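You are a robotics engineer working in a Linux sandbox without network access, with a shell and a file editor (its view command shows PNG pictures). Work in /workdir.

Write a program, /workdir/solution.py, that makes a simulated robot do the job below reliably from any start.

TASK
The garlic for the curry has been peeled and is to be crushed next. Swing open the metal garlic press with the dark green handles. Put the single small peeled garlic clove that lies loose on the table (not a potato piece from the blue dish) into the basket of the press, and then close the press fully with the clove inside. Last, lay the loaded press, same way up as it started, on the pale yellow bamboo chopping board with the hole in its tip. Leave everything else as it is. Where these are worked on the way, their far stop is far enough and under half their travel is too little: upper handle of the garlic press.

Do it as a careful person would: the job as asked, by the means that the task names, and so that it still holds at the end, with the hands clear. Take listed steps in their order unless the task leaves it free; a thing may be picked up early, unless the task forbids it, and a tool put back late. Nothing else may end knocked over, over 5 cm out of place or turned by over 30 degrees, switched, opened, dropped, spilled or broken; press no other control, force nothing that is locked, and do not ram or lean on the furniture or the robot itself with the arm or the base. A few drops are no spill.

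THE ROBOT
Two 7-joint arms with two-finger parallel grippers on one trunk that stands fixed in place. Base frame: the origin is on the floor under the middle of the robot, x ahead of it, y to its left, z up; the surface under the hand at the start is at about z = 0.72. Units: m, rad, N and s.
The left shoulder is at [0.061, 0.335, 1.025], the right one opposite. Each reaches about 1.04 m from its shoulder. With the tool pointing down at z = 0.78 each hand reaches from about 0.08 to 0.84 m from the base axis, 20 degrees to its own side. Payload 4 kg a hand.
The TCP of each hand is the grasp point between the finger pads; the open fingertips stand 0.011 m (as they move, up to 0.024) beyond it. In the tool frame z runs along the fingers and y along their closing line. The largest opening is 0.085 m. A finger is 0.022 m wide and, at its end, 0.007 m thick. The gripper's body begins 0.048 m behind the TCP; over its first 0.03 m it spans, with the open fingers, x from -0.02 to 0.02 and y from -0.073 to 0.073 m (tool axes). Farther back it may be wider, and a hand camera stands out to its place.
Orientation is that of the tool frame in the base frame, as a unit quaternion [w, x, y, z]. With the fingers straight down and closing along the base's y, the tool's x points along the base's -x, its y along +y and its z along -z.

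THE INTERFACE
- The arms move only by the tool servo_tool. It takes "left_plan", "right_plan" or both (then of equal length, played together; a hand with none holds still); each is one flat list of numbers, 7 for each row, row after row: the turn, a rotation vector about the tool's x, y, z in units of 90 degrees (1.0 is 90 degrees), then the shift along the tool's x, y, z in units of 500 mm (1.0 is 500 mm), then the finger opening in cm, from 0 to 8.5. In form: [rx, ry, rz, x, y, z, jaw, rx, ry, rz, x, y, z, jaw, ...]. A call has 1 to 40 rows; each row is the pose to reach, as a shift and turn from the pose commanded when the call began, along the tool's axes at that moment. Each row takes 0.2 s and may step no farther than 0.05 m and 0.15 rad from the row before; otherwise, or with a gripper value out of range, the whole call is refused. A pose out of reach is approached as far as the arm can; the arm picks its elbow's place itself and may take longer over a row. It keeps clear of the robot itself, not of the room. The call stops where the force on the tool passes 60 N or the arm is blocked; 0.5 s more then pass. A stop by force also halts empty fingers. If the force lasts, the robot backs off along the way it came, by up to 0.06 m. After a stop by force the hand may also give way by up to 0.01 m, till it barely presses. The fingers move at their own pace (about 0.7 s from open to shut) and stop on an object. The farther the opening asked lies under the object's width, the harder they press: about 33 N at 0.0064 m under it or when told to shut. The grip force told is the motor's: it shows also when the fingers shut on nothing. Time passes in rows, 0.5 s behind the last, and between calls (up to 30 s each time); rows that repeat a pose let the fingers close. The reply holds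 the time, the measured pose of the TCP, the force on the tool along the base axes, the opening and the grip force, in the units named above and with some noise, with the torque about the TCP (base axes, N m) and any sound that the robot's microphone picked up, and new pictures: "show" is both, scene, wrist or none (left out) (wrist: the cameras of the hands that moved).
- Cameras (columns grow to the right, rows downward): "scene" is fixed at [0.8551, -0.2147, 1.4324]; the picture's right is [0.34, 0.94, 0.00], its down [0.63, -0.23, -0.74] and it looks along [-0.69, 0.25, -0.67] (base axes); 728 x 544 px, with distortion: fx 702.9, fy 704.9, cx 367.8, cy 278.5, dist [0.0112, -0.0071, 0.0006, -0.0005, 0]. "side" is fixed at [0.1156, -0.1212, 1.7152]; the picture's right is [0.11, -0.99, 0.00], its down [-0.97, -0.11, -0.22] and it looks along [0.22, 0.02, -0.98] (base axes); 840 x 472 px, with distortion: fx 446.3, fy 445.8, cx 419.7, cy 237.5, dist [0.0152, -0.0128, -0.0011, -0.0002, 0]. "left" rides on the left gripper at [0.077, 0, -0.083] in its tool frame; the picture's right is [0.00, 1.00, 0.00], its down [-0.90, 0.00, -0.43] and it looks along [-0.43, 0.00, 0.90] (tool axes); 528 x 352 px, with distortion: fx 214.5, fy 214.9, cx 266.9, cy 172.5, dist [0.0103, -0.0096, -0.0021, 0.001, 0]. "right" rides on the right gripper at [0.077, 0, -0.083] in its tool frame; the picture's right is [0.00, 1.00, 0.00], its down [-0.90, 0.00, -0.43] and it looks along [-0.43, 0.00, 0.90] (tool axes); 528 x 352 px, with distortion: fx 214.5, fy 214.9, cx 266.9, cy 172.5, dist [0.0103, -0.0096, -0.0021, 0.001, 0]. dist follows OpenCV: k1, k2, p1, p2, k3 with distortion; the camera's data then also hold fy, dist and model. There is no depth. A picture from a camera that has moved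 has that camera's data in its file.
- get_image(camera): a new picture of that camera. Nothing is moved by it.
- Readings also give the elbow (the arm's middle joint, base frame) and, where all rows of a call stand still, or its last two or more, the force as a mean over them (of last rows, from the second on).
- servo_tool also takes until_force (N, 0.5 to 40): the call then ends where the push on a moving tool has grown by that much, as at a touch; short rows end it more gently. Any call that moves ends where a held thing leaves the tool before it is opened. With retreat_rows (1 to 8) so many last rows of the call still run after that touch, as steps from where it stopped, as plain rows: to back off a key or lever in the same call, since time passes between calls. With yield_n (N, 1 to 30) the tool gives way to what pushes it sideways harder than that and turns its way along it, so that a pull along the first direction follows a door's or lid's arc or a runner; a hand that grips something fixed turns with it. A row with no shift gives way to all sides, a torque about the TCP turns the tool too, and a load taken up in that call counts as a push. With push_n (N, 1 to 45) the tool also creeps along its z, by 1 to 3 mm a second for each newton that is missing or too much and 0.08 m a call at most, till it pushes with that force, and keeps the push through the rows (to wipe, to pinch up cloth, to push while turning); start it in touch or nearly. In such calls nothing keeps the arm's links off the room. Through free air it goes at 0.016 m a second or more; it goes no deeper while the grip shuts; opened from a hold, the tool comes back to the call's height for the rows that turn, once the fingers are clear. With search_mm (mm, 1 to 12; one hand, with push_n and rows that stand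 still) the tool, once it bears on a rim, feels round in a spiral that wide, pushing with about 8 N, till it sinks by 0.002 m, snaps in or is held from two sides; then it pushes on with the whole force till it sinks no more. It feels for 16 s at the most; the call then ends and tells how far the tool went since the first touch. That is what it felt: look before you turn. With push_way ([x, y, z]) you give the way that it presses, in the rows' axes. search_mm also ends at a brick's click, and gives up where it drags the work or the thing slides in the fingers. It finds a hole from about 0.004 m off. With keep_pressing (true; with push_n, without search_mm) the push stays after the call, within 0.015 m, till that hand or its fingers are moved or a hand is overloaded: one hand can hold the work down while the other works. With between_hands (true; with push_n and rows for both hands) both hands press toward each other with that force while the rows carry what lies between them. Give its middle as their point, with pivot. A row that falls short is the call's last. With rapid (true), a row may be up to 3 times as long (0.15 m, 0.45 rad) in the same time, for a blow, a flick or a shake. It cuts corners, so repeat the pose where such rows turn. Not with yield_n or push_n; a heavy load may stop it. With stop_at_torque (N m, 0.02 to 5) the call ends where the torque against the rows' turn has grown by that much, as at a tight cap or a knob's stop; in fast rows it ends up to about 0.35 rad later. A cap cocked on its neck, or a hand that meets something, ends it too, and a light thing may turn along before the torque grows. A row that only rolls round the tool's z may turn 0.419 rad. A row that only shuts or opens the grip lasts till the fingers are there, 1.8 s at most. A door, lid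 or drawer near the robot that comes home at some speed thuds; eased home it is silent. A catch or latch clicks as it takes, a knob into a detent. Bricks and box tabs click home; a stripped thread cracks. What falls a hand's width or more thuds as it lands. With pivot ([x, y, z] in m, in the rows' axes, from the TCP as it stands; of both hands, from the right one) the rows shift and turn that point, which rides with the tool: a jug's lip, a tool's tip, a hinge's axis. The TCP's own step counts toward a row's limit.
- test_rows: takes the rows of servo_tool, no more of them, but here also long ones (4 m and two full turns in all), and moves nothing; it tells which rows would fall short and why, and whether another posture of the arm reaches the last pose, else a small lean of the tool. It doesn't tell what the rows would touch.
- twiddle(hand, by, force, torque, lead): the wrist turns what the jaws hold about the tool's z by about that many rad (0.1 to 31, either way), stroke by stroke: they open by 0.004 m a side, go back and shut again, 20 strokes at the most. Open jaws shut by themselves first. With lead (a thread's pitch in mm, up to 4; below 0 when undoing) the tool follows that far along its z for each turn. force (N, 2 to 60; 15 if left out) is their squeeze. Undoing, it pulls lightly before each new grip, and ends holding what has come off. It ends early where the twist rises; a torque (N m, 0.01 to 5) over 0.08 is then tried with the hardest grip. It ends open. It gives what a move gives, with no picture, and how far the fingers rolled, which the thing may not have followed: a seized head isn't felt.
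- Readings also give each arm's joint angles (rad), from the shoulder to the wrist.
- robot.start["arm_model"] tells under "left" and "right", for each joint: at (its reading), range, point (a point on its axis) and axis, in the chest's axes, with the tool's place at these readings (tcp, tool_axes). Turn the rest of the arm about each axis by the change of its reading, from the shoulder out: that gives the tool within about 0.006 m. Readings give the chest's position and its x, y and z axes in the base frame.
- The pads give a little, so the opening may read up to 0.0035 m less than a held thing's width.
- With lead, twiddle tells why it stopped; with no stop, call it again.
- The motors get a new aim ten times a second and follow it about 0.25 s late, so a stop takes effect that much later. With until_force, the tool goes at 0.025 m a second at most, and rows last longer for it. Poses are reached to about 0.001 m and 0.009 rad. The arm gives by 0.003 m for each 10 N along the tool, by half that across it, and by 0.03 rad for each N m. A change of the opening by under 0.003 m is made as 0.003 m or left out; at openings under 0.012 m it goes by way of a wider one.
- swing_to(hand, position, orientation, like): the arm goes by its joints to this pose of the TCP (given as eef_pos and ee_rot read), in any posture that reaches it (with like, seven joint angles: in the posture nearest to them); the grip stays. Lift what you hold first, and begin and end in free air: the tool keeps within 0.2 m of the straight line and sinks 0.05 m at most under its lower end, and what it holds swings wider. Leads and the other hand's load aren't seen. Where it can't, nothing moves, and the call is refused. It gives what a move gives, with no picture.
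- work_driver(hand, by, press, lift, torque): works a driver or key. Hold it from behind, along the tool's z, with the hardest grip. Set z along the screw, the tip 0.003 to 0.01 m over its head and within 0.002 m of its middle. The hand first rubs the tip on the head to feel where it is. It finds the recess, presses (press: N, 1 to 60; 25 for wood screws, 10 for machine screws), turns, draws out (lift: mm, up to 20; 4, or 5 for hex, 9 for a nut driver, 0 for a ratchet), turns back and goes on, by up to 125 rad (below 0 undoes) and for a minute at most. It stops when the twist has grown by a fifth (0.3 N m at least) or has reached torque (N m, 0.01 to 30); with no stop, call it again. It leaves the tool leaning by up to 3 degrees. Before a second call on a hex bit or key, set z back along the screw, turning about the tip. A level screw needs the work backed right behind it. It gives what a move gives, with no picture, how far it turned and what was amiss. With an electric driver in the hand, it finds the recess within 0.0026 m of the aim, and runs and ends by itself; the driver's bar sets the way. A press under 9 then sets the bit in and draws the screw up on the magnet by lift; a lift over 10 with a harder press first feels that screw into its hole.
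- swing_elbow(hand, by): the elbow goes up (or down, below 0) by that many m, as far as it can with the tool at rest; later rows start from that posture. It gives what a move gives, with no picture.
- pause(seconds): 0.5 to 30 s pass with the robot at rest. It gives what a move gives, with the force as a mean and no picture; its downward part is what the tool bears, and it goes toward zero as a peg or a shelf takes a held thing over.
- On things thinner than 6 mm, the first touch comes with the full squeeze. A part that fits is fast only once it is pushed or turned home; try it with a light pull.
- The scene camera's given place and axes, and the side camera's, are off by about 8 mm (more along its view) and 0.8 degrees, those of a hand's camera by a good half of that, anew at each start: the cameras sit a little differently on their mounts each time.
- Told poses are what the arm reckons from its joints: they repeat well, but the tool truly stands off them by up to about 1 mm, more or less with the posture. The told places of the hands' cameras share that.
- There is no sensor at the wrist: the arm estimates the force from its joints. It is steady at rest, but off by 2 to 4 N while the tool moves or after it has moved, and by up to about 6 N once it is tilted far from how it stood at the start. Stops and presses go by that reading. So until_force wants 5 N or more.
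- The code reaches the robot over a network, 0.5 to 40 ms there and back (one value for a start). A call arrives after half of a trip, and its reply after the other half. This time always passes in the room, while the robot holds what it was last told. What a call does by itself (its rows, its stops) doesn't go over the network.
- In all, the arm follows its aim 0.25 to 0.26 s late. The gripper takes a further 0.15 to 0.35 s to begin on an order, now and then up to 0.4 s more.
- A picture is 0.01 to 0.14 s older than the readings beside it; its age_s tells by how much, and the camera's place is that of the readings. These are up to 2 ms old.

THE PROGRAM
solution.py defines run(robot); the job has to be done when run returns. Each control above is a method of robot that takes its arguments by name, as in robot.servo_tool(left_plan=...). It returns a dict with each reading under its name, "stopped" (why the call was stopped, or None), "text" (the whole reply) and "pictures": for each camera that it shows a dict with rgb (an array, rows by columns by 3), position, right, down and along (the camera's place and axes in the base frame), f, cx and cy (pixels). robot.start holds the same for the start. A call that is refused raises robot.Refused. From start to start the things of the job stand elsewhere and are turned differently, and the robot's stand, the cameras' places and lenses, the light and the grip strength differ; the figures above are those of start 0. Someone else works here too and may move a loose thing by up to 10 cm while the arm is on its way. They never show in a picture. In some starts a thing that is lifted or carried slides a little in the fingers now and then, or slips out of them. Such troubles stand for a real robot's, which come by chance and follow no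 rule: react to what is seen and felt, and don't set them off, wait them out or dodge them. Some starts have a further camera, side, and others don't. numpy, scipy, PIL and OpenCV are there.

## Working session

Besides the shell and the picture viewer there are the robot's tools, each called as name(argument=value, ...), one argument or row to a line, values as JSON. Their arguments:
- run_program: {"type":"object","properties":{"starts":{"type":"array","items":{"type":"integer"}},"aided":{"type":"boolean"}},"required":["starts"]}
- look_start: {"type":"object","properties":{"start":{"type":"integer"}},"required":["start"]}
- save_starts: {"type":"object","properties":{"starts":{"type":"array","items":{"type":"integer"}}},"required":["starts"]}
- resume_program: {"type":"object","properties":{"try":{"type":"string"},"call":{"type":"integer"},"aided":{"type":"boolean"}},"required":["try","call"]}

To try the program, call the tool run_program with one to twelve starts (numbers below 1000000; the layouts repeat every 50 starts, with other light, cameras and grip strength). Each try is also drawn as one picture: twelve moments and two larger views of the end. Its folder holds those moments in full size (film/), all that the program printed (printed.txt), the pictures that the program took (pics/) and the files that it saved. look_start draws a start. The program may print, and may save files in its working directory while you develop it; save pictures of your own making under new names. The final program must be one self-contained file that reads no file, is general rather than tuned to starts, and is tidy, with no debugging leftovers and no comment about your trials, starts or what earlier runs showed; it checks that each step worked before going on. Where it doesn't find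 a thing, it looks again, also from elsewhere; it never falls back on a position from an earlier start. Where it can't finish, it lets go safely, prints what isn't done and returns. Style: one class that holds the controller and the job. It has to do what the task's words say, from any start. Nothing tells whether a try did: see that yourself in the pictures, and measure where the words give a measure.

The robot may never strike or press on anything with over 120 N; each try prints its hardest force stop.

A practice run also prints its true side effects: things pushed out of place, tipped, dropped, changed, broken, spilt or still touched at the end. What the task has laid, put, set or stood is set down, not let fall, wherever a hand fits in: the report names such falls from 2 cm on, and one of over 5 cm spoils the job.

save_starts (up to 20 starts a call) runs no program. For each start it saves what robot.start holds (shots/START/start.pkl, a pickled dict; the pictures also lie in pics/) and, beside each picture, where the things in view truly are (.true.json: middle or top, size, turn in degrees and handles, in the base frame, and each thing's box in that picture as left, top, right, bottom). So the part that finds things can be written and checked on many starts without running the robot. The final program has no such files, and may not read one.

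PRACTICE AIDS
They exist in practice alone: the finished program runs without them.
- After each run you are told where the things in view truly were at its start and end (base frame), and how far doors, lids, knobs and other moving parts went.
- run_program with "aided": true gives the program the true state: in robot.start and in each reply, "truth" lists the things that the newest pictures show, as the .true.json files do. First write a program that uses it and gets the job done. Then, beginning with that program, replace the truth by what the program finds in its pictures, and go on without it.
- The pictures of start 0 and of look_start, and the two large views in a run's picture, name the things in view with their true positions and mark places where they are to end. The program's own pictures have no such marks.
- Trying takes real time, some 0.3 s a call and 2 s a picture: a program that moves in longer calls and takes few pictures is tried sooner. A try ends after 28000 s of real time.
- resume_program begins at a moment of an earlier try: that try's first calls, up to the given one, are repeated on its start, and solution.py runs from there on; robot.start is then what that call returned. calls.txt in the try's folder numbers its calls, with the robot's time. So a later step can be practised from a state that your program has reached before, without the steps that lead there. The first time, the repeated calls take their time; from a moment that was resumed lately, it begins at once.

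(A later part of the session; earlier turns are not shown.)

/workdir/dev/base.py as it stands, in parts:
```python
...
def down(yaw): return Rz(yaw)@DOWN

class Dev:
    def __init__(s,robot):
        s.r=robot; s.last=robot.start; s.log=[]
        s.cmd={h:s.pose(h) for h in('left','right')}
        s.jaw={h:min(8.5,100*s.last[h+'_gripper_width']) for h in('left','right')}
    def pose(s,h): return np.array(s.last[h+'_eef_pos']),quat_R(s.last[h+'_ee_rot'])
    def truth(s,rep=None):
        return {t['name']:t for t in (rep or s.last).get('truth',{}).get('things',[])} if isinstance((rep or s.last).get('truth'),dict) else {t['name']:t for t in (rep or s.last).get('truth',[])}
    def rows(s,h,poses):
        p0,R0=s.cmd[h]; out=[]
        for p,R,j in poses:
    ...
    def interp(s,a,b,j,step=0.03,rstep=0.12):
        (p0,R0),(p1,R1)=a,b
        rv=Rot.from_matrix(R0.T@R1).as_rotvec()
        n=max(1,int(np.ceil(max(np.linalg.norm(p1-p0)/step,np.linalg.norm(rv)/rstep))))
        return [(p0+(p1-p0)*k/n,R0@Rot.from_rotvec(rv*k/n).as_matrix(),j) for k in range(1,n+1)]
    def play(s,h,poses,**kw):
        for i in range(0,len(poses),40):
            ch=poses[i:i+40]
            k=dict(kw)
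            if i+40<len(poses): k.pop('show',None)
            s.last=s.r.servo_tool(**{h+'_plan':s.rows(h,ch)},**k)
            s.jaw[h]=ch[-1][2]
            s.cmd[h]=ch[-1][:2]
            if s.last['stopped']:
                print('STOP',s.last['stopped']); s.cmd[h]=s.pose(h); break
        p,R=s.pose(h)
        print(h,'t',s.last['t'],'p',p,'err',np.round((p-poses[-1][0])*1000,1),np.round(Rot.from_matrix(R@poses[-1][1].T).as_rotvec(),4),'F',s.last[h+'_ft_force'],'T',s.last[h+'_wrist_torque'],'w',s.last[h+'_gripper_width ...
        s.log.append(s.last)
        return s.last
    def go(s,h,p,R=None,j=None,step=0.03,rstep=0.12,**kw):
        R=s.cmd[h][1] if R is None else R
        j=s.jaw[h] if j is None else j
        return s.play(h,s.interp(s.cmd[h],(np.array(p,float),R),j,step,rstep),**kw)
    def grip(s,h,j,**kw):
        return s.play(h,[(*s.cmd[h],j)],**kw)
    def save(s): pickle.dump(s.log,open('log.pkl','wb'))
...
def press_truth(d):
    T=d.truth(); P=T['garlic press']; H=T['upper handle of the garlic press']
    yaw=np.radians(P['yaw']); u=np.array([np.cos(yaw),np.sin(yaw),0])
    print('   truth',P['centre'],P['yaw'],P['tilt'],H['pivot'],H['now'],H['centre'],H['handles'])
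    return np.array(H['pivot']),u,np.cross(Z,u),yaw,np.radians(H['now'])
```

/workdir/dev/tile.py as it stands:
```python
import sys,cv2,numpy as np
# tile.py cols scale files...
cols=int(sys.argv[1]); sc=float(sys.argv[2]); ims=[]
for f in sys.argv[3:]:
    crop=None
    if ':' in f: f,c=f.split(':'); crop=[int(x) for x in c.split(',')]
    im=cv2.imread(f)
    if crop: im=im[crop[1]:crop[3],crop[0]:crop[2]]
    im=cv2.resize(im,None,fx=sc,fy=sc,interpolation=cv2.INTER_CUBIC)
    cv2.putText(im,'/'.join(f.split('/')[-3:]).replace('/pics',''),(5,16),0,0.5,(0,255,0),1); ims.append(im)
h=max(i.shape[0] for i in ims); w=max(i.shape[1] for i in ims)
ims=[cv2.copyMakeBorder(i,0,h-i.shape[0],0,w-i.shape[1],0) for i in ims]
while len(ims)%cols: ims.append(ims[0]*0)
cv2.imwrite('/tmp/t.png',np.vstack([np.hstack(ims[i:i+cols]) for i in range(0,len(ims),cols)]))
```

View /tmp/t.png

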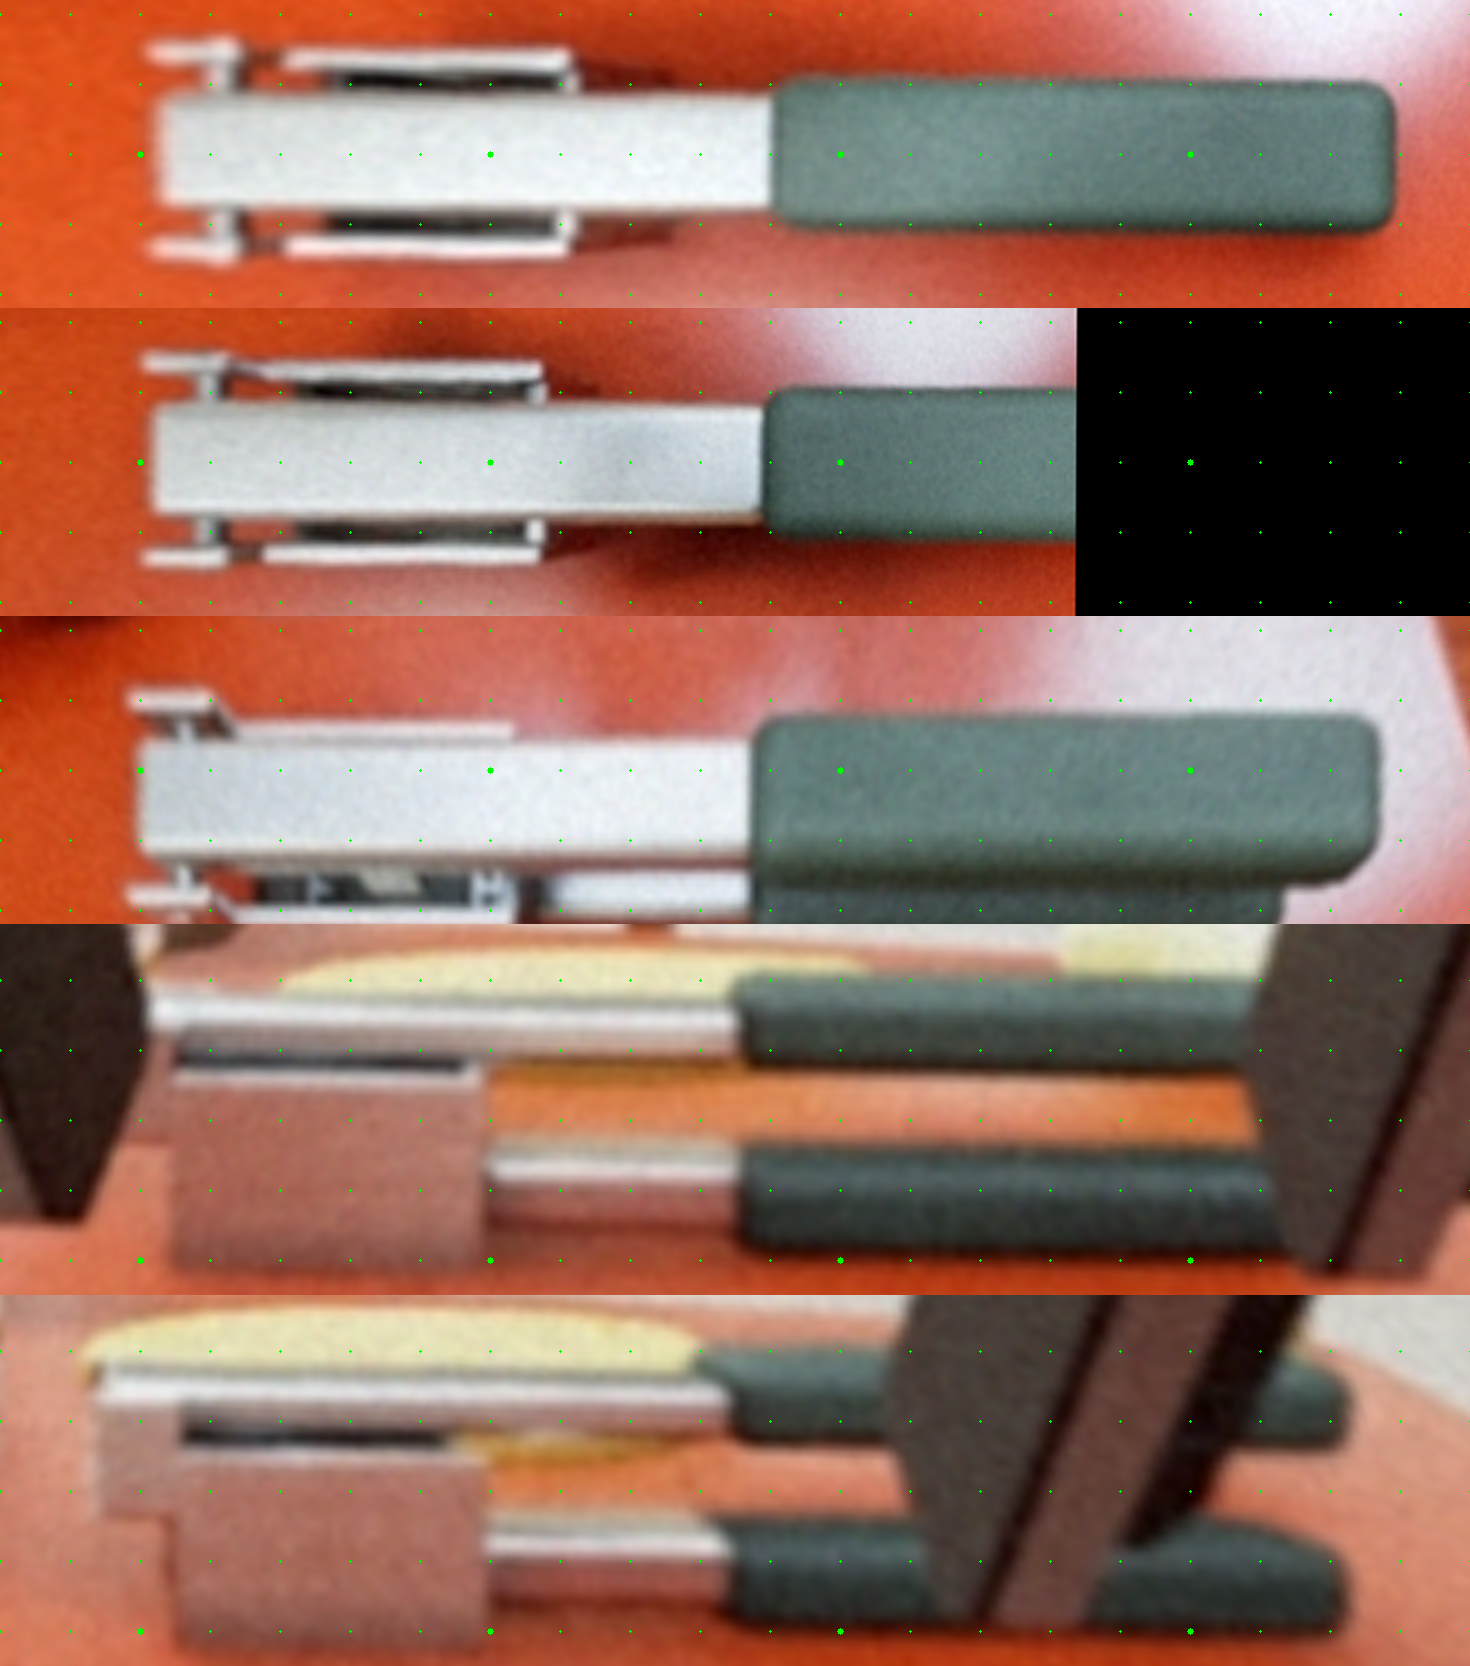

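```bash
cd /workdir; cat >> dev/base.py <<'E'
def tip_reach(w):
    c=lambda w:np.sqrt(.05715**2-(w/2-.0053)**2)
    return .011+c(w)-c(.085)
def fork(piv,u,s,flip,th,eng,w=0.030,e=np.radians(42),r=0.15,lift=0.):
    v=np.cross(Z,u); a=u*np.cos(th)+Z*np.sin(th); n=-u*np.sin(th)+Z*np.cos(th)
    t=-s*v*np.cos(e)-Z*np.sin(e); y=np.cross(t,a); y/=np.linalg.norm(y); y*=np.sign(y@n)
    E=piv+a*r-n*0.004+v*0.011*(-np.sign(y@v))
    # keep the depth tied to the near edge
    N=piv+a*r-n*0.004+v*0.011*s
    F=N+y*((E-N)@y)+t*eng+y*lift
    Y=y*flip; R=np.stack([np.cross(Y,t),Y,t],1)
    return F+y*w/2-t*tip_reach(w),R
E
cat > dev/e4.py <<'E'
def run(robot):
    d=Dev(robot); h='left'
    d.go('right',[0.35,-0.42,1.1])
    piv,u,v,yaw,th=press_truth(d)
    s=1 if v[1]>0 else -1
    flip=1 if fork(piv,u,s,1,0,0)[1][:,0]@u>0 else -1
    p,R=fork(piv,u,s,flip,0,-0.06)
    d.go(h,p+Z*0.1,R,j=3.0)
    d.go(h,p,R,show='both')
    piv,u,v,yaw,th=press_truth(d)
    d.go(h,*fork(piv,u,s,flip,0,-0.02),show='both')
    piv,u,v,yaw,th=press_truth(d)
    d.go(h,*fork(piv,u,s,flip,0,0.008),step=0.005,show='both');press_truth(d)
    eng=lambda t:np.interp(t,[0,62,86,130],[.008,.008,.02,.02])
    for a,b in((0,10),(10,30),(30,60),(60,86),(86,100),(100,124)):
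        d.play(h,[(*fork(piv,u,s,flip,np.radians(t),eng(t)),3.0) for t in range(a+2,b+1,2)],show='both'); press_truth(d)
    d.grip(h,5.0)
    p,R=d.cmd[h]
    d.go(h,p-R[:,2]*0.06,show='both'); press_truth(d)
    d.save()
E
cat dev/base.py dev/e4.py > solution.py
```

```text
(no output)
```

run_program(
  starts=[0],
  aided=true,
)

```text
start 0: the program ran to its end; ended at 27 s after 13 calls; force stops 0; side effects: none; picture: runs/006_start0/film.png
truly, at the start (base frame, m): upper handle of the garlic press middle [0.349, -0.057, 0.752], turned to -0.0 degrees (shut 0.0, open 125.0); peeled garlic clove middle [0.233, -0.169, 0.725], turned -69.0 degrees; basket of the garlic press top [0.414, -0.077, 0.726], turned 163.0 degrees; garlic press middle [0.359, -0.06, 0.738], turned 163.0 degrees; bamboo chopping board top [0.478, 0.189, 0.73], turned 90.0 degrees; rice cooker COOK key middle [0.584, -0.489, 0.86], slid to -0.0 (shut 0.0, open 0.002); rice cooker lid middle [0.425, -0.56, 0.901], turned to -0.0 degrees (shut 0.0, open 92.0); rice cooker OFF key middle [0.584, -0.514, 0.86], slid to -0.0 (shut 0.0, open 0.002); onion skin middle [0.53, 0.013, 0.751], turned 86.0 degrees; piece of carrot middle [0.399, -0.304, 0.737], turned -25.0 degrees; piece of carrot middle [0.403, -0.341, 0.738], turned 112.0 degrees; carrot peeling middle [0.54, 0.052, 0.746], turned 94.0 degrees; piece of potato middle [0.533, -0.295, 0.735], turned -87.0 degrees; carrot peeling middle [0.547, 0.061, 0.743], turned 91.0 degrees; blue dish middle [0.545, -0.325, 0.743], turned 90.0 degrees; piece of potato middle [0.516, -0.337, 0.734], turned -41.0 degrees
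truly, at the end (base frame, m): upper handle of the garlic press middle [0.367, 0.027, 0.752], turned to -0.0 degrees (shut 0.0, open 125.0); peeled garlic clove middle [0.233, -0.169, 0.725], turned -69.0 degrees; basket of the garlic press top [0.429, -0.001, 0.726], turned 156.0 degrees; garlic press middle [0.377, 0.023, 0.738], turned 156.0 degrees; bamboo chopping board top [0.478, 0.189, 0.73], turned 90.0 degrees; outer onion layer middle [0.577, 0.043, 0.751], turned 90.0 degrees; onion skin middle [0.53, 0.013, 0.751], turned 86.0 degrees; onion skin middle [0.546, 0.032, 0.744], turned 90.0 degrees; carrot peeling middle [0.54, 0.052, 0.746], turned 94.0 degrees; folded paper box middle [0.564, 0.0, 0.74], turned 79.0 degrees; carrot peeling middle [0.547, 0.061, 0.743], turned 91.0 degrees; onion skin middle [0.595, 0.046, 0.737], turned 90.0 degrees; onion end middle [0.529, -0.04, 0.726], turned 110.0 degrees; onion end middle [0.581, -0.051, 0.732], turned -70.0 degrees; rice cooker lid middle [0.425, -0.56, 0.901], turned to -0.0 degrees (shut 0.0, open 92.0); dial middle [0.64, -0.185, 0.768], turned to 0.0 degrees (shut 0.0, open 355.0)
truly, parts that move: upper handle of the garlic press turns from 0 (shut) to 125 (open) degrees: -0 at the start, -0 to -0 on the way, -0 at the end; rice cooker COOK key slides from 0 (shut) to 2 (open) mm: -0 at the start, -0 to -0 on the way, -0 at the end; rice cooker lid turns from 0 (shut) to 92 (open) degrees: -0 at the start, -0 to -0 on the way, -0 at the end; rice cooker OFF key slides from 0 (shut) to 2 (open) mm: -0 at the start, -0 to -0 on the way, -0 at the end; dial turns from 0 (shut) to 355 (open) degrees: 0 at the start, 0 to 0 on the way, 0 at the end
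.25] w 0.034 0.0 q [-0.55, 1.361, -1.126, 2.094, 0.714, 0.469, 2.763]
   truth [0.378, 0.025, 0.74] 155.0 10 [0.457, -0.009, 0.753] -0.0 [0.37, 0.032, 0.754] [[0.323, 0.054, 0.756]]
left t 10.5 p [0.3288 0.0609 0.7953] err [0.1 0.3 0.5] [0.004  0.0008 0.002 ] F [-1.6, 1.3, -1.5] T [-0.21, 0.17, 0.17] w 0.0305 0.0 q [-0.559, 1.319, -1.185, 2.093, 0.67, 0.517, 2.606]
   truth [0.377, 0.023, 0.738] 156.0 0 [0.455, -0.013, 0.75] -0.0 [0.367, 0.027, 0.752] [[0.32, 0.048, 0.754]]
left t 13.0 p [0.3481 0.0525 0.8433] err [ 0.5 -0.1 -0.1] [0.0013 0.0004 0.0022] F [-3.8, 1.2, -2.2] T [-0.27, 0.03, 0.36] w 0.0305 0.1 q [-0.552, 1.218, -1.25, 2.026, 0.483, 0.602, 2.41]
   truth [0.377, 0.023, 0.738] 156.0 0 [0.455, -0.013, 0.75] -0.0 [0.367, 0.027, 0.752] [[0.32, 0.048, 0.754]]
left t 16.5 p [0.4034 0.0302 0.8964] err [ 0.7 -0.1 -0. ] [-0.0023 -0.0025 -0.0017] F [-2.2, 0.4, -2.6] T [-0.29, 0.13, 0.22] w 0.0305 0.0 q [-0.471, 1.096, -1.229, 1.803, 0.223, 0.77, 2.07]
   truth [0.377, 0.023, 0.738] 156.0 0 [0.455, -0.013, 0.75] -0.0 [0.367, 0.027, 0.752] [[0.32, 0.048, 0.754]]
left t 19.6 p [ 0.4628 -0.0019  0.9039] err [ 0.9 -0.5 -0.1] [ 0.0004 -0.0031  0.0005] F [-2.4, 1.0, -0.3] T [-0.15, 0.03, 0.3] w 0.0305 0.0 q [-0.307, 1.052, -1.061, 1.562, 0.031, 0.885, 1.658]
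   truth [0.377, 0.023, 0.738] 156.0 0 [0.455, -0.013, 0.75] -0.0 [0.367, 0.027, 0.752] [[0.32, 0.048, 0.754]]
left t 21.6 p [ 0.4929 -0.0129  0.9   ] err [-0.  -0.  -0.1] [ 0.0033 -0.0041 -0.0015] F [-3.1, 0.0, -0.6] T [-0.04, 0.01, 0.37] w 0.0305 0.1 q [-0.225, 1.051, -0.955, 1.435, -0.056, 0.955, 1.408]
   truth [0.377, 0.023, 0.738] 156.0 0 [0.455, -0.013, 0.75] -0.0 [0.367, 0.027, 0.752] [[0.32, 0.048, 0.754]]
left t 24.5 p [ 0.5392 -0.0349  0.8774] err [-0.1 -1.  -0.3] [ 0.0007  0.0021 -0.0017] F [-0.7, 1.4, -2.3] T [-0.36, 0.21, 0.18] w 0.0305 0.0 q [-0.087, 1.103, -0.787, 1.222, -0.173, 1.052, 0.998]
   truth [0.377, 0.023, 0.738] 156.0 0 [0.455, -0.013, 0.75] -0.0 [0.367, 0.027, 0.752] [[0.32, 0.048, 0.754]]
left t 25.6 p [ 0.5395 -0.034   0.8775] err [ 0.2 -0.1 -0.2] [ 0.0007  0.0021 -0.0017] F [-0.4, 1.1, -1.7] T [-0.31, 0.24, 0.15] w 0.0505 0.0 q [-0.089, 1.105, -0.787, 1.222, -0.173, 1.054, 1.0]
left t 26.7 p [0.5587 0.0063 0.9183] err [ 0.6 -0.2  0.5] [-0.0003 -0.0002 -0.0023] F [0.2, 0.5, -1.3] T [-0.14, 0.21, 0.0] w 0.0505 0.1 q [-0.148, 1.059, -0.792, 1.154, -0.175, 1.189, 0.998]
   truth [0.377, 0.023, 0.738] 156.0 0 [0.455, -0.013, 0.75] -0.0 [0.367, 0.027, 0.752] [[0.32, 0.048, 0.754]]
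```

```bash
cd /workdir; head -14 runs/006_start0/printed.txt | cut -c1-220; p=runs/006_start0/pics; ls $p | grep png | tr '\n' ' '; python3 dev/tile.py 3 0.9 $(ls $p/*_scene.png | sed -n 2,4p) $(ls $p/*_left.png | sed -n 2,4p)
```

```text
right t 2.5 p [ 0.35   -0.4199  1.0999] err [ 0.   0.1 -0.1] [0. 0. 0.] F [-0.9, -0.4, 0.1] T [0.07, -0.2, 0.08] w 0.0853 0.0 q [-1.515, 0.524, -1.855, 1.681, 0.501, 1.614, 2.784]
   truth [0.359, -0.06, 0.738] 163.0 0 [0.441, -0.085, 0.75] -0.0 [0.349, -0.057, 0.752] [[0.299, -0.042, 0.754]]
left t 4.7 p [0.3164 0.0197 0.9135] err [0.3 0.3 0.2] [-0.0009 -0.0062 -0.0038] F [0.1, 1.6, -2.5] T [-0.36, 0.37, 0.07] w 0.03 0.0 q [-0.504, 0.867, -1.204, 2.168, -0.075, 0.401, 3.054]
left t 6.1 p [0.3158 0.0193 0.8126] err [-0.3 -0.1 -0.7] [-0.0009 -0.0062 -0.0038] F [-2.2, -0.1, -1.6] T [-0.17, 0.12, 0.22] w 0.03 0.0 q [-0.41, 1.126, -1.042, 2.213, 0.337, 0.178, 2.862]
   truth [0.372, -0.001, 0.738] 159.0 0 [0.452, -0.031, 0.75] -0.0 [0.362, 0.003, 0.752] [[0.314, 0.021, 0.754]]
left t 7.0 p [0.3248 0.0536 0.7871] err [ 0.8 -0.5  0.6] [-0.0021  0.0006  0.001 ] F [-0.8, -0.7, 2.4] T [0.03, 0.14, 0.16] w 0.0307 0.1 q [-0.518, 1.253, -1.073, 2.152, 0.55, 0.34, 2.819]
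   truth [0.377, 0.023, 0.739] 155.0 3 [0.456, -0.013, 0.751] -0.0 [0.368, 0.028, 0.752] [[0.321, 0.049, 0.754]]
left t 9.0 p [0.3276 0.0622 0.7698] err [2.1 0.2 1. ] [-0.0059 -0.0073  0.0009] F [-0.8, -1.3, 4.1] T [0.07, -0.07, 0.25] w 0.034 0.0 q [-0.55, 1.361, -1.126, 2.094, 0.714, 0.469, 2.763]
   truth [0.378, 0.025, 0.74] 155.0 10 [0.457, -0.009, 0.753] -0.0 [0.37, 0.032, 0.754] [[0.323, 0.054, 0.756]]
left t 10.5 p [0.3288 0.0609 0.7953] err [0.1 0.3 0.5] [0.004  0.0008 0.002 ] F [-1.6, 1.3, -1.5] T [-0.21, 0.17, 0.17] w 0.0305 0.0 q [-0.559, 1.319, -1.185, 2.093, 0.67, 0.517, 2.606]
   truth [0.377, 0.023, 0.738] 156.0 0 [0.455, -0.013, 0.75] -0.0 [0.367, 0.027, 0.752] [[0.32, 0.048, 0.754]]
left t 13.0 p [0.3481 0.0525 0.8433] err [ 0.5 -0.1 -0.1] [0.0013 0.0004 0.0022] F [-3.8, 1.2, -2.2] T [-0.27, 0.03, 0.36] w 0.0305 0.1 q [-0.552, 1.218, -1.25, 2.026, 0.483, 0.602, 2.41]
   truth [0.377, 0.023, 0.738] 156.0 0 [0.455, -0.013, 0.75] -0.0 [0.367, 0.027, 0.752] [[0.32, 0.048, 0.754]]
left t 16.5 p [0.4034 0.0302 0.8964] err [ 0.7 -0.1 -0. ] [-0.0023 -0.0025 -0.0017] F [-2.2, 0.4, -2.6] T [-0.29, 0.13, 0.22] w 0.0305 0.0 q [-0.471, 1.096, -1.229, 1.803, 0.223, 0.77, 2.07]
000_left.png 000_right.png 000_scene.png 000_side.png 003_left.png 003_scene.png 004_left.png 004_scene.png 005_left.png 005_scene.png 006_left.png 006_scene.png 007_left.png 007_scene.png 008_left.png 008_scene.png 009_left.png 009_scene.png 010_left.png 010_scene.png 011_left.png 011_scene.png 013_left.png 013_scene.png 
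```

View /tmp/t.png

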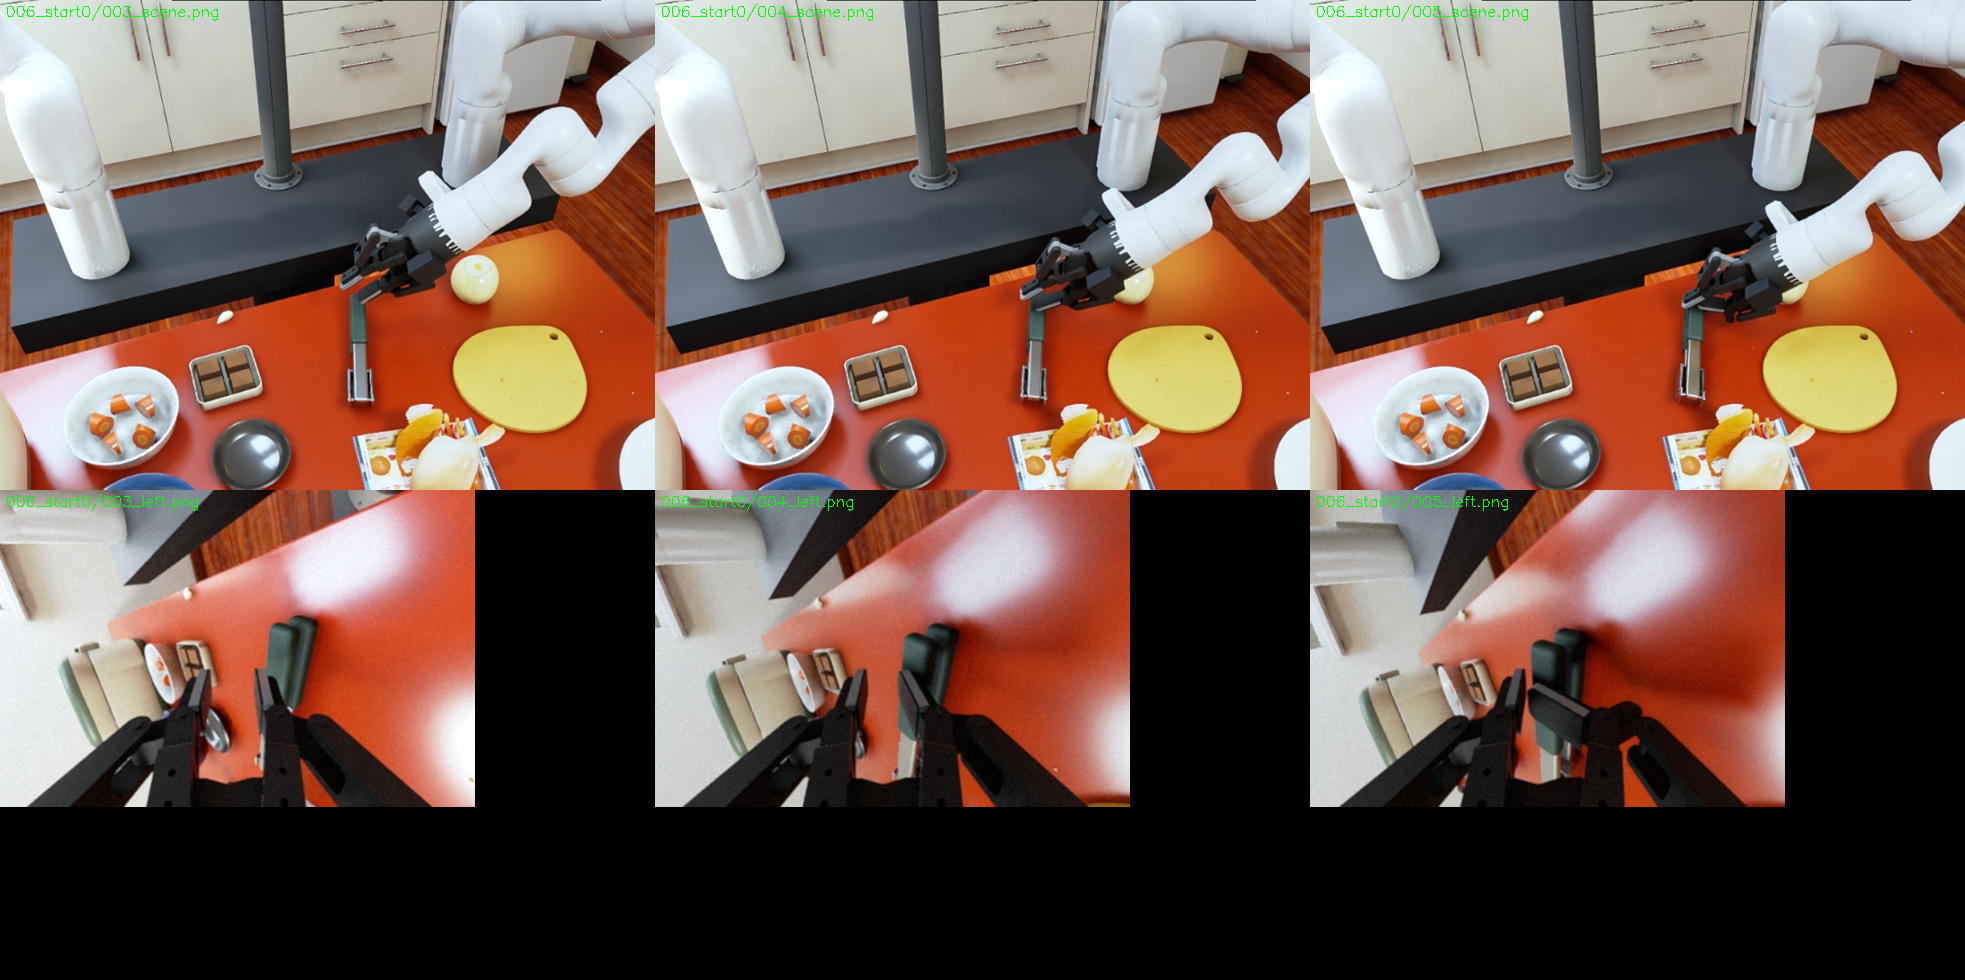

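```bash
cd /workdir; python3 - <<'E'
s=open('dev/e4.py').read()
s=s.replace("""    d.go(h,p,R,show='both')
    piv,u,v,yaw,th=press_truth(d)
    d.go(h,*fork(piv,u,s,flip,0,-0.02),show='both')
    piv,u,v,yaw,th=press_truth(d)
""","""    for i in range(4):
        old=piv
        d.go(h,*fork(piv,u,s,flip,0,-0.07))
        robot.pause(seconds=1.5); d.last=d.grip(h,3.0,show='both')
        piv,u,v,yaw,th=press_truth(d)
        if np.linalg.norm(old-piv)<.002: break
    d.go(h,*fork(piv,u,s,flip,0,-0.012),show='both')
    press_truth(d)
""")
open('dev/e4.py','w').write(s)
s=open('dev/base.py').read()
s=s.replace("'T',s.last[h+'_wrist_torque'],","").replace(",np.round(Rot.from_matrix(R@poses[-1][1].T).as_rotvec(),4)","").replace(",H['centre'],H['handles'])",")")
open('dev/base.py','w').write(s)
E
cat dev/base.py dev/e4.py > solution.py
```

```text
(no output)
```

run_program(
  starts=[0],
  aided=true,
)

```text
start 0: the program ran to its end; ended at 29 s after 15 calls; force stops 0; side effects: none; picture: runs/007_start0/film.png
truly, at the start (base frame, m): upper handle of the garlic press middle [0.349, -0.057, 0.752], turned to -0.0 degrees (shut 0.0, open 125.0); peeled garlic clove middle [0.233, -0.169, 0.725], turned -69.0 degrees; basket of the garlic press top [0.414, -0.077, 0.726], turned 163.0 degrees; garlic press middle [0.359, -0.06, 0.738], turned 163.0 degrees; bamboo chopping board top [0.478, 0.189, 0.73], turned 90.0 degrees; rice cooker COOK key middle [0.584, -0.489, 0.86], slid to -0.0 (shut 0.0, open 0.002); rice cooker lid middle [0.425, -0.56, 0.901], turned to -0.0 degrees (shut 0.0, open 92.0); rice cooker OFF key middle [0.584, -0.514, 0.86], slid to -0.0 (shut 0.0, open 0.002); onion skin middle [0.53, 0.013, 0.751],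 turned 86.0 degrees; piece of carrot middle [0.399, -0.304, 0.737], turned -25.0 degrees; piece of carrot middle [0.403, -0.341, 0.738], turned 112.0 degrees; carrot peeling middle [0.54, 0.052, 0.746], turned 94.0 degrees; piece of potato middle [0.533, -0.295, 0.735], turned -87.0 degrees; carrot peeling middle [0.547, 0.061, 0.743], turned 91.0 degrees; blue dish middle [0.545, -0.325, 0.743], turned 90.0 degrees; piece of potato middle [0.516, -0.337, 0.734], turned -41.0 degrees
truly, at the end (base frame, m): upper handle of the garlic press middle [0.348, -0.06, 0.752], turned to -0.0 degrees (shut 0.0, open 125.0); peeled garlic clove middle [0.233, -0.169, 0.725], turned -69.0 degrees; basket of the garlic press top [0.414, -0.077, 0.726], turned 165.0 degrees; garlic press middle [0.358, -0.062, 0.738], turned 165.0 degrees; bamboo chopping board top [0.478, 0.189, 0.73], turned 90.0 degrees; onion skin middle [0.53, 0.013, 0.751], turned 86.0 degrees; outer onion layer middle [0.577, 0.043, 0.751], turned 90.0 degrees; folded paper box middle [0.564, 0.0, 0.74], turned 79.0 degrees; onion end middle [0.529, -0.04, 0.726], turned 110.0 degrees; onion end middle [0.581, -0.051, 0.732], turned -70.0 degrees; onion skin middle [0.546, 0.032, 0.744], turned 90.0 degrees; carrot peeling middle [0.54, 0.052, 0.746], turned 94.0 degrees; carrot peeling middle [0.547, 0.061, 0.743], turned 91.0 degrees; onion skin middle [0.595, 0.046, 0.737], turned 90.0 degrees; dial middle [0.64, -0.185, 0.768], turned to 0.0 degrees (shut 0.0, open 355.0); small black dish middle [0.47, -0.185, 0.73], turned 90.0 degrees
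truly, parts that move: upper handle of the garlic press turns from 0 (shut) to 125 (open) degrees: -0 at the start, -0 to 0.2 on the way, -0 at the end; rice cooker COOK key slides from 0 (shut) to 2 (open) mm: -0 at the start, -0 to -0 on the way, -0 at the end; rice cooker lid turns from 0 (shut) to 92 (open) degrees: -0 at the start, -0 to -0 on the way, -0 at the end; rice cooker OFF key slides from 0 (shut) to 2 (open) mm: -0 at the start, -0 to -0 on the way, -0 at the end; dial turns from 0 (shut) to 355 (open) degrees: 0 at the start, 0 to 0 on the way, 0 at the end
 0.3 0.2] F [0.1, 1.6, -2.5] w 0.03 0.0 q [-0.504, 0.867, -1.204, 2.168, -0.075, 0.401, 3.054]
left t 6.1 p [0.3177 0.0263 0.8192] err [-0.5 -0.2 -0.8] F [-2.5, 0.4, -2.2] w 0.03 0.0 q [-0.44, 1.115, -1.061, 2.211, 0.323, 0.209, 2.875]
left t 8.8 p [0.318  0.0266 0.8192] err [-0.2  0.1 -0.8] F [-2.3, 0.5, -2.2] w 0.03 0.0 q [-0.44, 1.114, -1.059, 2.213, 0.323, 0.208, 2.875]
   truth [0.359, -0.06, 0.738] 163.0 0 [0.441, -0.085, 0.75] -0.0
left t 9.8 p [ 0.306  -0.0143  0.7808] err [ 0.4  0.4 -0.4] F [-1.9, -0.2, -0.6] w 0.03 0.1 q [-0.264, 1.176, -0.949, 2.203, 0.347, 0.042, 2.845]
   truth [0.359, -0.06, 0.738] 163.0 0 [0.441, -0.085, 0.75] -0.0
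left t 11.4 p [ 0.3013 -0.029   0.7672] err [ 0.  -0.1 -0.6] F [-1.1, 2.6, -0.3] w 0.03 0.1 q [-0.201, 1.201, -0.913, 2.194, 0.353, -0.012, 2.836]
   truth [0.359, -0.06, 0.738] 163.0 0 [0.441, -0.085, 0.75] -0.0
left t 12.9 p [ 0.3047 -0.0296  0.7937] err [-0.   0.2 -0.1] F [-3.0, 0.7, -2.1] w 0.03 0.0 q [-0.223, 1.14, -0.965, 2.194, 0.269, 0.037, 2.733]
   truth [0.358, -0.062, 0.738] 165.0 0 [0.441, -0.084, 0.75] 0.2
left t 15.4 p [ 0.3247 -0.0357  0.8424] err [ 0.2 -0.6 -0. ] F [-1.8, -0.2, 0.1] w 0.03 0.2 q [-0.262, 1.04, -1.052, 2.119, 0.099, 0.201, 2.532]
   truth [0.358, -0.062, 0.738] 165.0 0 [0.441, -0.084, 0.75] -0.0
left t 18.9 p [ 0.3819 -0.0497  0.8955] err [-0.3 -0.1  0.1] F [-2.4, -0.1, -2.5] w 0.03 0.1 q [-0.251, 0.935, -1.045, 1.906, -0.117, 0.457, 2.162]
   truth [0.358, -0.062, 0.738] 165.0 0 [0.441, -0.084, 0.75] -0.0
left t 22.1 p [ 0.4457 -0.0729  0.9034] err [ 0.4 -0.2  0.4] F [-2.0, 0.3, -1.3] w 0.03 0.1 q [-0.113, 0.913, -0.859, 1.66, -0.3, 0.648, 1.74]
   truth [0.358, -0.062, 0.738] 165.0 0 [0.441, -0.084, 0.75] -0.0
left t 24.0 p [ 0.4776 -0.0797  0.8989] err [ 0.1  0.  -0.2] F [-0.8, 0.9, -2.3] w 0.03 0.0 q [-0.047, 0.927, -0.75, 1.543, -0.38, 0.737, 1.485]
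   truth [0.358, -0.062, 0.738] 165.0 0 [0.441, -0.084, 0.75] -0.0
left t 26.9 p [ 0.5263 -0.0944  0.8767] err [-0.1 -0.3  0. ] F [-0.6, 2.0, -0.4] w 0.03 0.1 q [0.068, 0.993, -0.581, 1.351, -0.482, 0.852, 1.059]
   truth [0.358, -0.062, 0.738] 165.0 0 [0.441, -0.084, 0.75] -0.0
left t 28.0 p [ 0.5265 -0.0944  0.8771] err [ 0.1 -0.3  0.4] F [-0.4, 1.8, -0.6] w 0.05 0.1 q [0.066, 0.993, -0.583, 1.351, -0.482, 0.852, 1.059]
left t 29.1 p [ 0.5396 -0.0519  0.9168] err [ 0.2 -0.4 -0. ] F [-2.4, 0.0, -1.9] w 0.05 0.1 q [-0.01, 0.929, -0.583, 1.332, -0.468, 0.967, 1.049]
   truth [0.358, -0.062, 0.738] 165.0 0 [0.441, -0.084, 0.75] -0.0
```

```bash
cd /workdir; p=runs/007_start0/pics; ls $p | grep left.png | tr '\n' ' '; python3 dev/tile.py 3 4 $(for f in $(ls $p/*_left.png | sed -n 3,5p); do echo $f:190,140,340,300; done)
```

```text
000_left.png 006_left.png 007_left.png 008_left.png 009_left.png 010_left.png 011_left.png 012_left.png 013_left.png 014_left.png 016_left.png 
```

View /tmp/t.png

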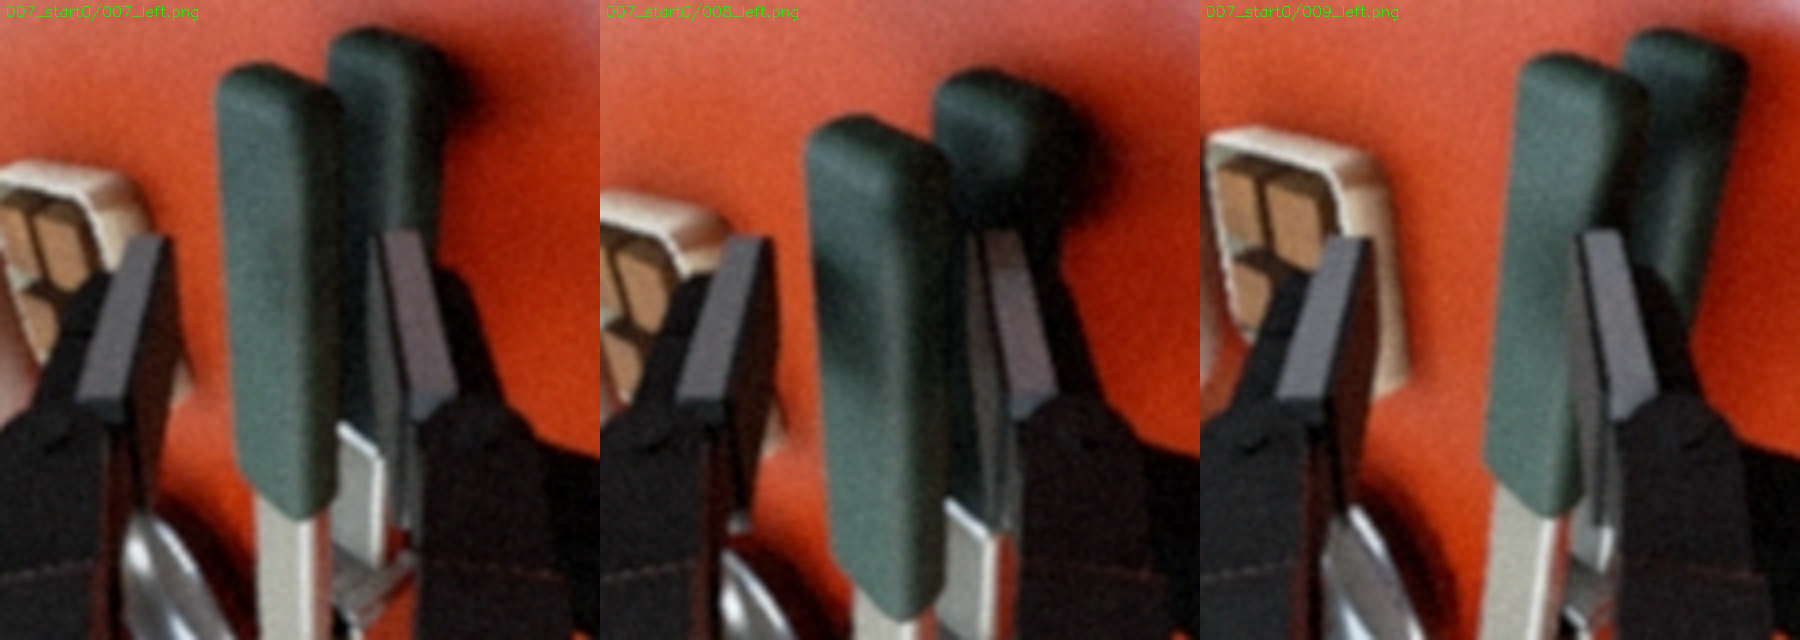

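```bash
cd /workdir; python3 - <<'E'
s=open('dev/base.py').read()
s=s.replace("        print(h,'t'","        if s.verbose: print(h,'t'").replace("class Dev:\n","class Dev:\n    verbose=True\n")
s=s.replace("""    print('   truth',""","""    if d.verbose: print('   truth',""")
s=s.replace("""    return np.array(H['pivot']),u,""","""    if abs(H['now'])<30:
        u=np.array(H['handles'][0])-np.array(H['pivot']); u[2]=0; u/=np.linalg.norm(u); yaw=np.arctan2(u[1],u[0])
    return np.array(H['pivot']),u,""")
open('dev/base.py','w').write(s)
E
cat > dev/e5.py <<'E'
def run(robot):
    d=Dev(robot); h='left'; d.verbose=False
    d.go('right',[0.35,-0.42,1.1])
    piv,u,v,yaw,th=press_truth(d)
    s=1 if v[1]>0 else -1
    flip=-1 if fork(piv,u,s,1,0,0)[1][:,0]@u>0 else 1
    p,R=fork(piv,u,s,flip,0,-0.06)
    d.go(h,p+Z*0.2,down(1.5),j=3.0)
    d.go(h,p+Z*0.1,R,j=3.0)
    for i in range(4):
        old=piv
        d.go(h,*fork(piv,u,s,flip,0,-0.07))
        robot.pause(seconds=1.5); d.last=d.grip(h,3.0,show='wrist')
        piv,u,v,yaw,th=press_truth(d)
        if np.linalg.norm(old-piv)<.002: break
    for e in (50,42,35):
      for lift,eng in ((0,.008),(0.002,.008),(0.002,.011),(0.004,.011)):
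        k=dict(e=np.radians(e),lift=lift)
        piv,u,v,yaw,th=press_truth(d)
        d.go(h,*fork(piv,u,s,flip,0,-0.012,**k))
        r=d.go(h,*fork(piv,u,s,flip,0,eng,**k),step=.005); a=press_truth(d); tilt=d.truth()['garlic press']['tilt']
        d.play(h,[(*fork(piv,u,s,flip,np.radians(t),eng,**k),3.0) for t in range(1,13,1)]); b=press_truth(d)
        d.play(h,[(*fork(piv,u,s,flip,np.radians(t),eng,**k),3.0) for t in range(10,-1,-2)]+[(*fork(piv,u,s,flip,0,-0.012,**k),3.0)])
        print(e,lift,eng,'in: dyaw %.1f th %.1f tilt %d'%(np.degrees(a[3]-yaw),np.degrees(a[4]),tilt),r['left_ft_force'],'up: dyaw %.1f th %.1f'%(np.degrees(b[3]-yaw),np.degrees(b[4])))
E
cat dev/base.py dev/e5.py > solution.py
```

```text
(no output)
```

run_program(
  starts=[0],
  aided=true,
)

```text
start 0: the program ran to its end; ended at 99 s after 54 calls; force stops 0; side effects: none; picture: runs/008_start0/film.png
truly, at the start (base frame, m): upper handle of the garlic press middle [0.349, -0.057, 0.752], turned to -0.0 degrees (shut 0.0, open 125.0); peeled garlic clove middle [0.233, -0.169, 0.725], turned -69.0 degrees; basket of the garlic press top [0.414, -0.077, 0.726], turned 163.0 degrees; garlic press middle [0.359, -0.06, 0.738], turned 163.0 degrees; bamboo chopping board top [0.478, 0.189, 0.73], turned 90.0 degrees; rice cooker COOK key middle [0.584, -0.489, 0.86], slid to -0.0 (shut 0.0, open 0.002); rice cooker lid middle [0.425, -0.56, 0.901], turned to -0.0 degrees (shut 0.0, open 92.0); rice cooker OFF key middle [0.584, -0.514, 0.86], slid to -0.0 (shut 0.0, open 0.002); onion skin middle [0.53, 0.013, 0.751], turned 86.0 degrees; piece of carrot middle [0.399, -0.304, 0.737], turned -25.0 degrees; piece of carrot middle [0.403, -0.341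, 0.738], turned 112.0 degrees; carrot peeling middle [0.54, 0.052, 0.746], turned 94.0 degrees; piece of potato middle [0.533, -0.295, 0.735], turned -87.0 degrees; carrot peeling middle [0.547, 0.061, 0.743], turned 91.0 degrees; blue dish middle [0.545, -0.325, 0.743], turned 90.0 degrees; piece of potato middle [0.516, -0.337, 0.734], turned -41.0 degrees
truly, at the end (base frame, m): upper handle of the garlic press middle [0.352, -0.108, 0.752], turned to -0.0 degrees (shut 0.0, open 125.0); peeled garlic clove middle [0.233, -0.169, 0.725], turned -69.0 degrees; basket of the garlic press top [0.412, -0.075, 0.726], turned -151.0 degrees; garlic press middle [0.361, -0.103, 0.738], turned -151.0 degrees; bamboo chopping board top [0.478, 0.189, 0.73], turned 90.0 degrees; block of curry roux middle [0.329, -0.171, 0.733], turned 90.0 degrees; block of curry roux middle [0.362, -0.171, 0.733], turned 90.0 degrees; roux tray middle [0.345, -0.19, 0.73], turned 90.0 degrees; block of curry roux middle [0.329, -0.209, 0.733], turned 90.0 degrees; block of curry roux middle [0.362, -0.209, 0.733], turned 90.0 degrees; small black dish middle [0.47, -0.185, 0.73], turned 90.0 degrees; piece of carrot middle [0.363, -0.295, 0.738], turned 109.0 degrees; piece of carrot middle [0.399, -0.304, 0.737], turned -25.0 degrees; piece of carrot middle [0.343, -0.328, 0.736], turned 90.0 degrees; white dish middle [0.375, -0.325, 0.74], turned 90.0 degrees; rice cooker lid middle [0.425, -0.56, 0.901], turned to -0.0 degrees (shut 0.0, open 92.0)
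truly, parts that move: upper handle of the garlic press turns from 0 (shut) to 125 (open) degrees: -0 at the start, -0 to 10.3 on the way, -0 at the end; rice cooker COOK key slides from 0 (shut) to 2 (open) mm: -0 at the start, -0 to -0 on the way, -0 at the end; rice cooker lid turns from 0 (shut) to 92 (open) degrees: -0 at the start, -0 to -0 on the way, -0 at the end; rice cooker OFF key slides from 0 (shut) to 2 (open) mm: -0 at the start, -0 to -0 on the way, -0 at the end
50 0 0.008 in: dyaw 0.0 th -0.0 tilt 0 [-1.6, 0.0, -1.5] up: dyaw 2.0 th -0.0
50 0.002 0.008 in: dyaw 0.8 th -0.0 tilt 0 [-2.3, -0.4, -1.8] up: dyaw 3.2 th -0.0
50 0.002 0.011 in: dyaw 0.8 th -0.0 tilt 0 [-1.8, 0.1, 0.2] up: dyaw 3.9 th -0.0
50 0.004 0.011 in: dyaw 1.6 th -0.0 tilt 0 [-1.6, 0.5, -0.3] up: dyaw 4.3 th -0.0
42 0 0.008 in: dyaw 0.0 th -0.0 tilt 0 [-1.9, -0.4, -1.7] up: dyaw 2.7 th -0.0
42 0.002 0.008 in: dyaw 0.8 th -0.0 tilt 0 [-0.2, 1.3, 0.3] up: dyaw -356.9 th -0.0
42 0.002 0.011 in: dyaw 0.8 th -0.0 tilt 0 [-0.7, 1.4, -2.2] up: dyaw 4.3 th -0.0
42 0.004 0.011 in: dyaw 2.0 th -0.0 tilt 0 [-0.1, 0.9, -1.1] up: dyaw 5.5 th -0.0
35 0 0.008 in: dyaw 0.0 th -0.0 tilt 0 [-3.6, 0.2, 0.8] up: dyaw 3.2 th -0.0
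35 0.002 0.008 in: dyaw 0.9 th -0.0 tilt 0 [0.8, 1.1, -1.9] up: dyaw 3.3 th -0.0
35 0.002 0.011 in: dyaw 0.7 th -0.0 tilt 0 [-1.5, 1.1, -0.3] up: dyaw 3.6 th 10.3
35 0.004 0.011 in: dyaw 2.6 th -0.0 tilt 0 [-0.4, 0.1, -1.6] up: dyaw 5.7 th -0.0
```

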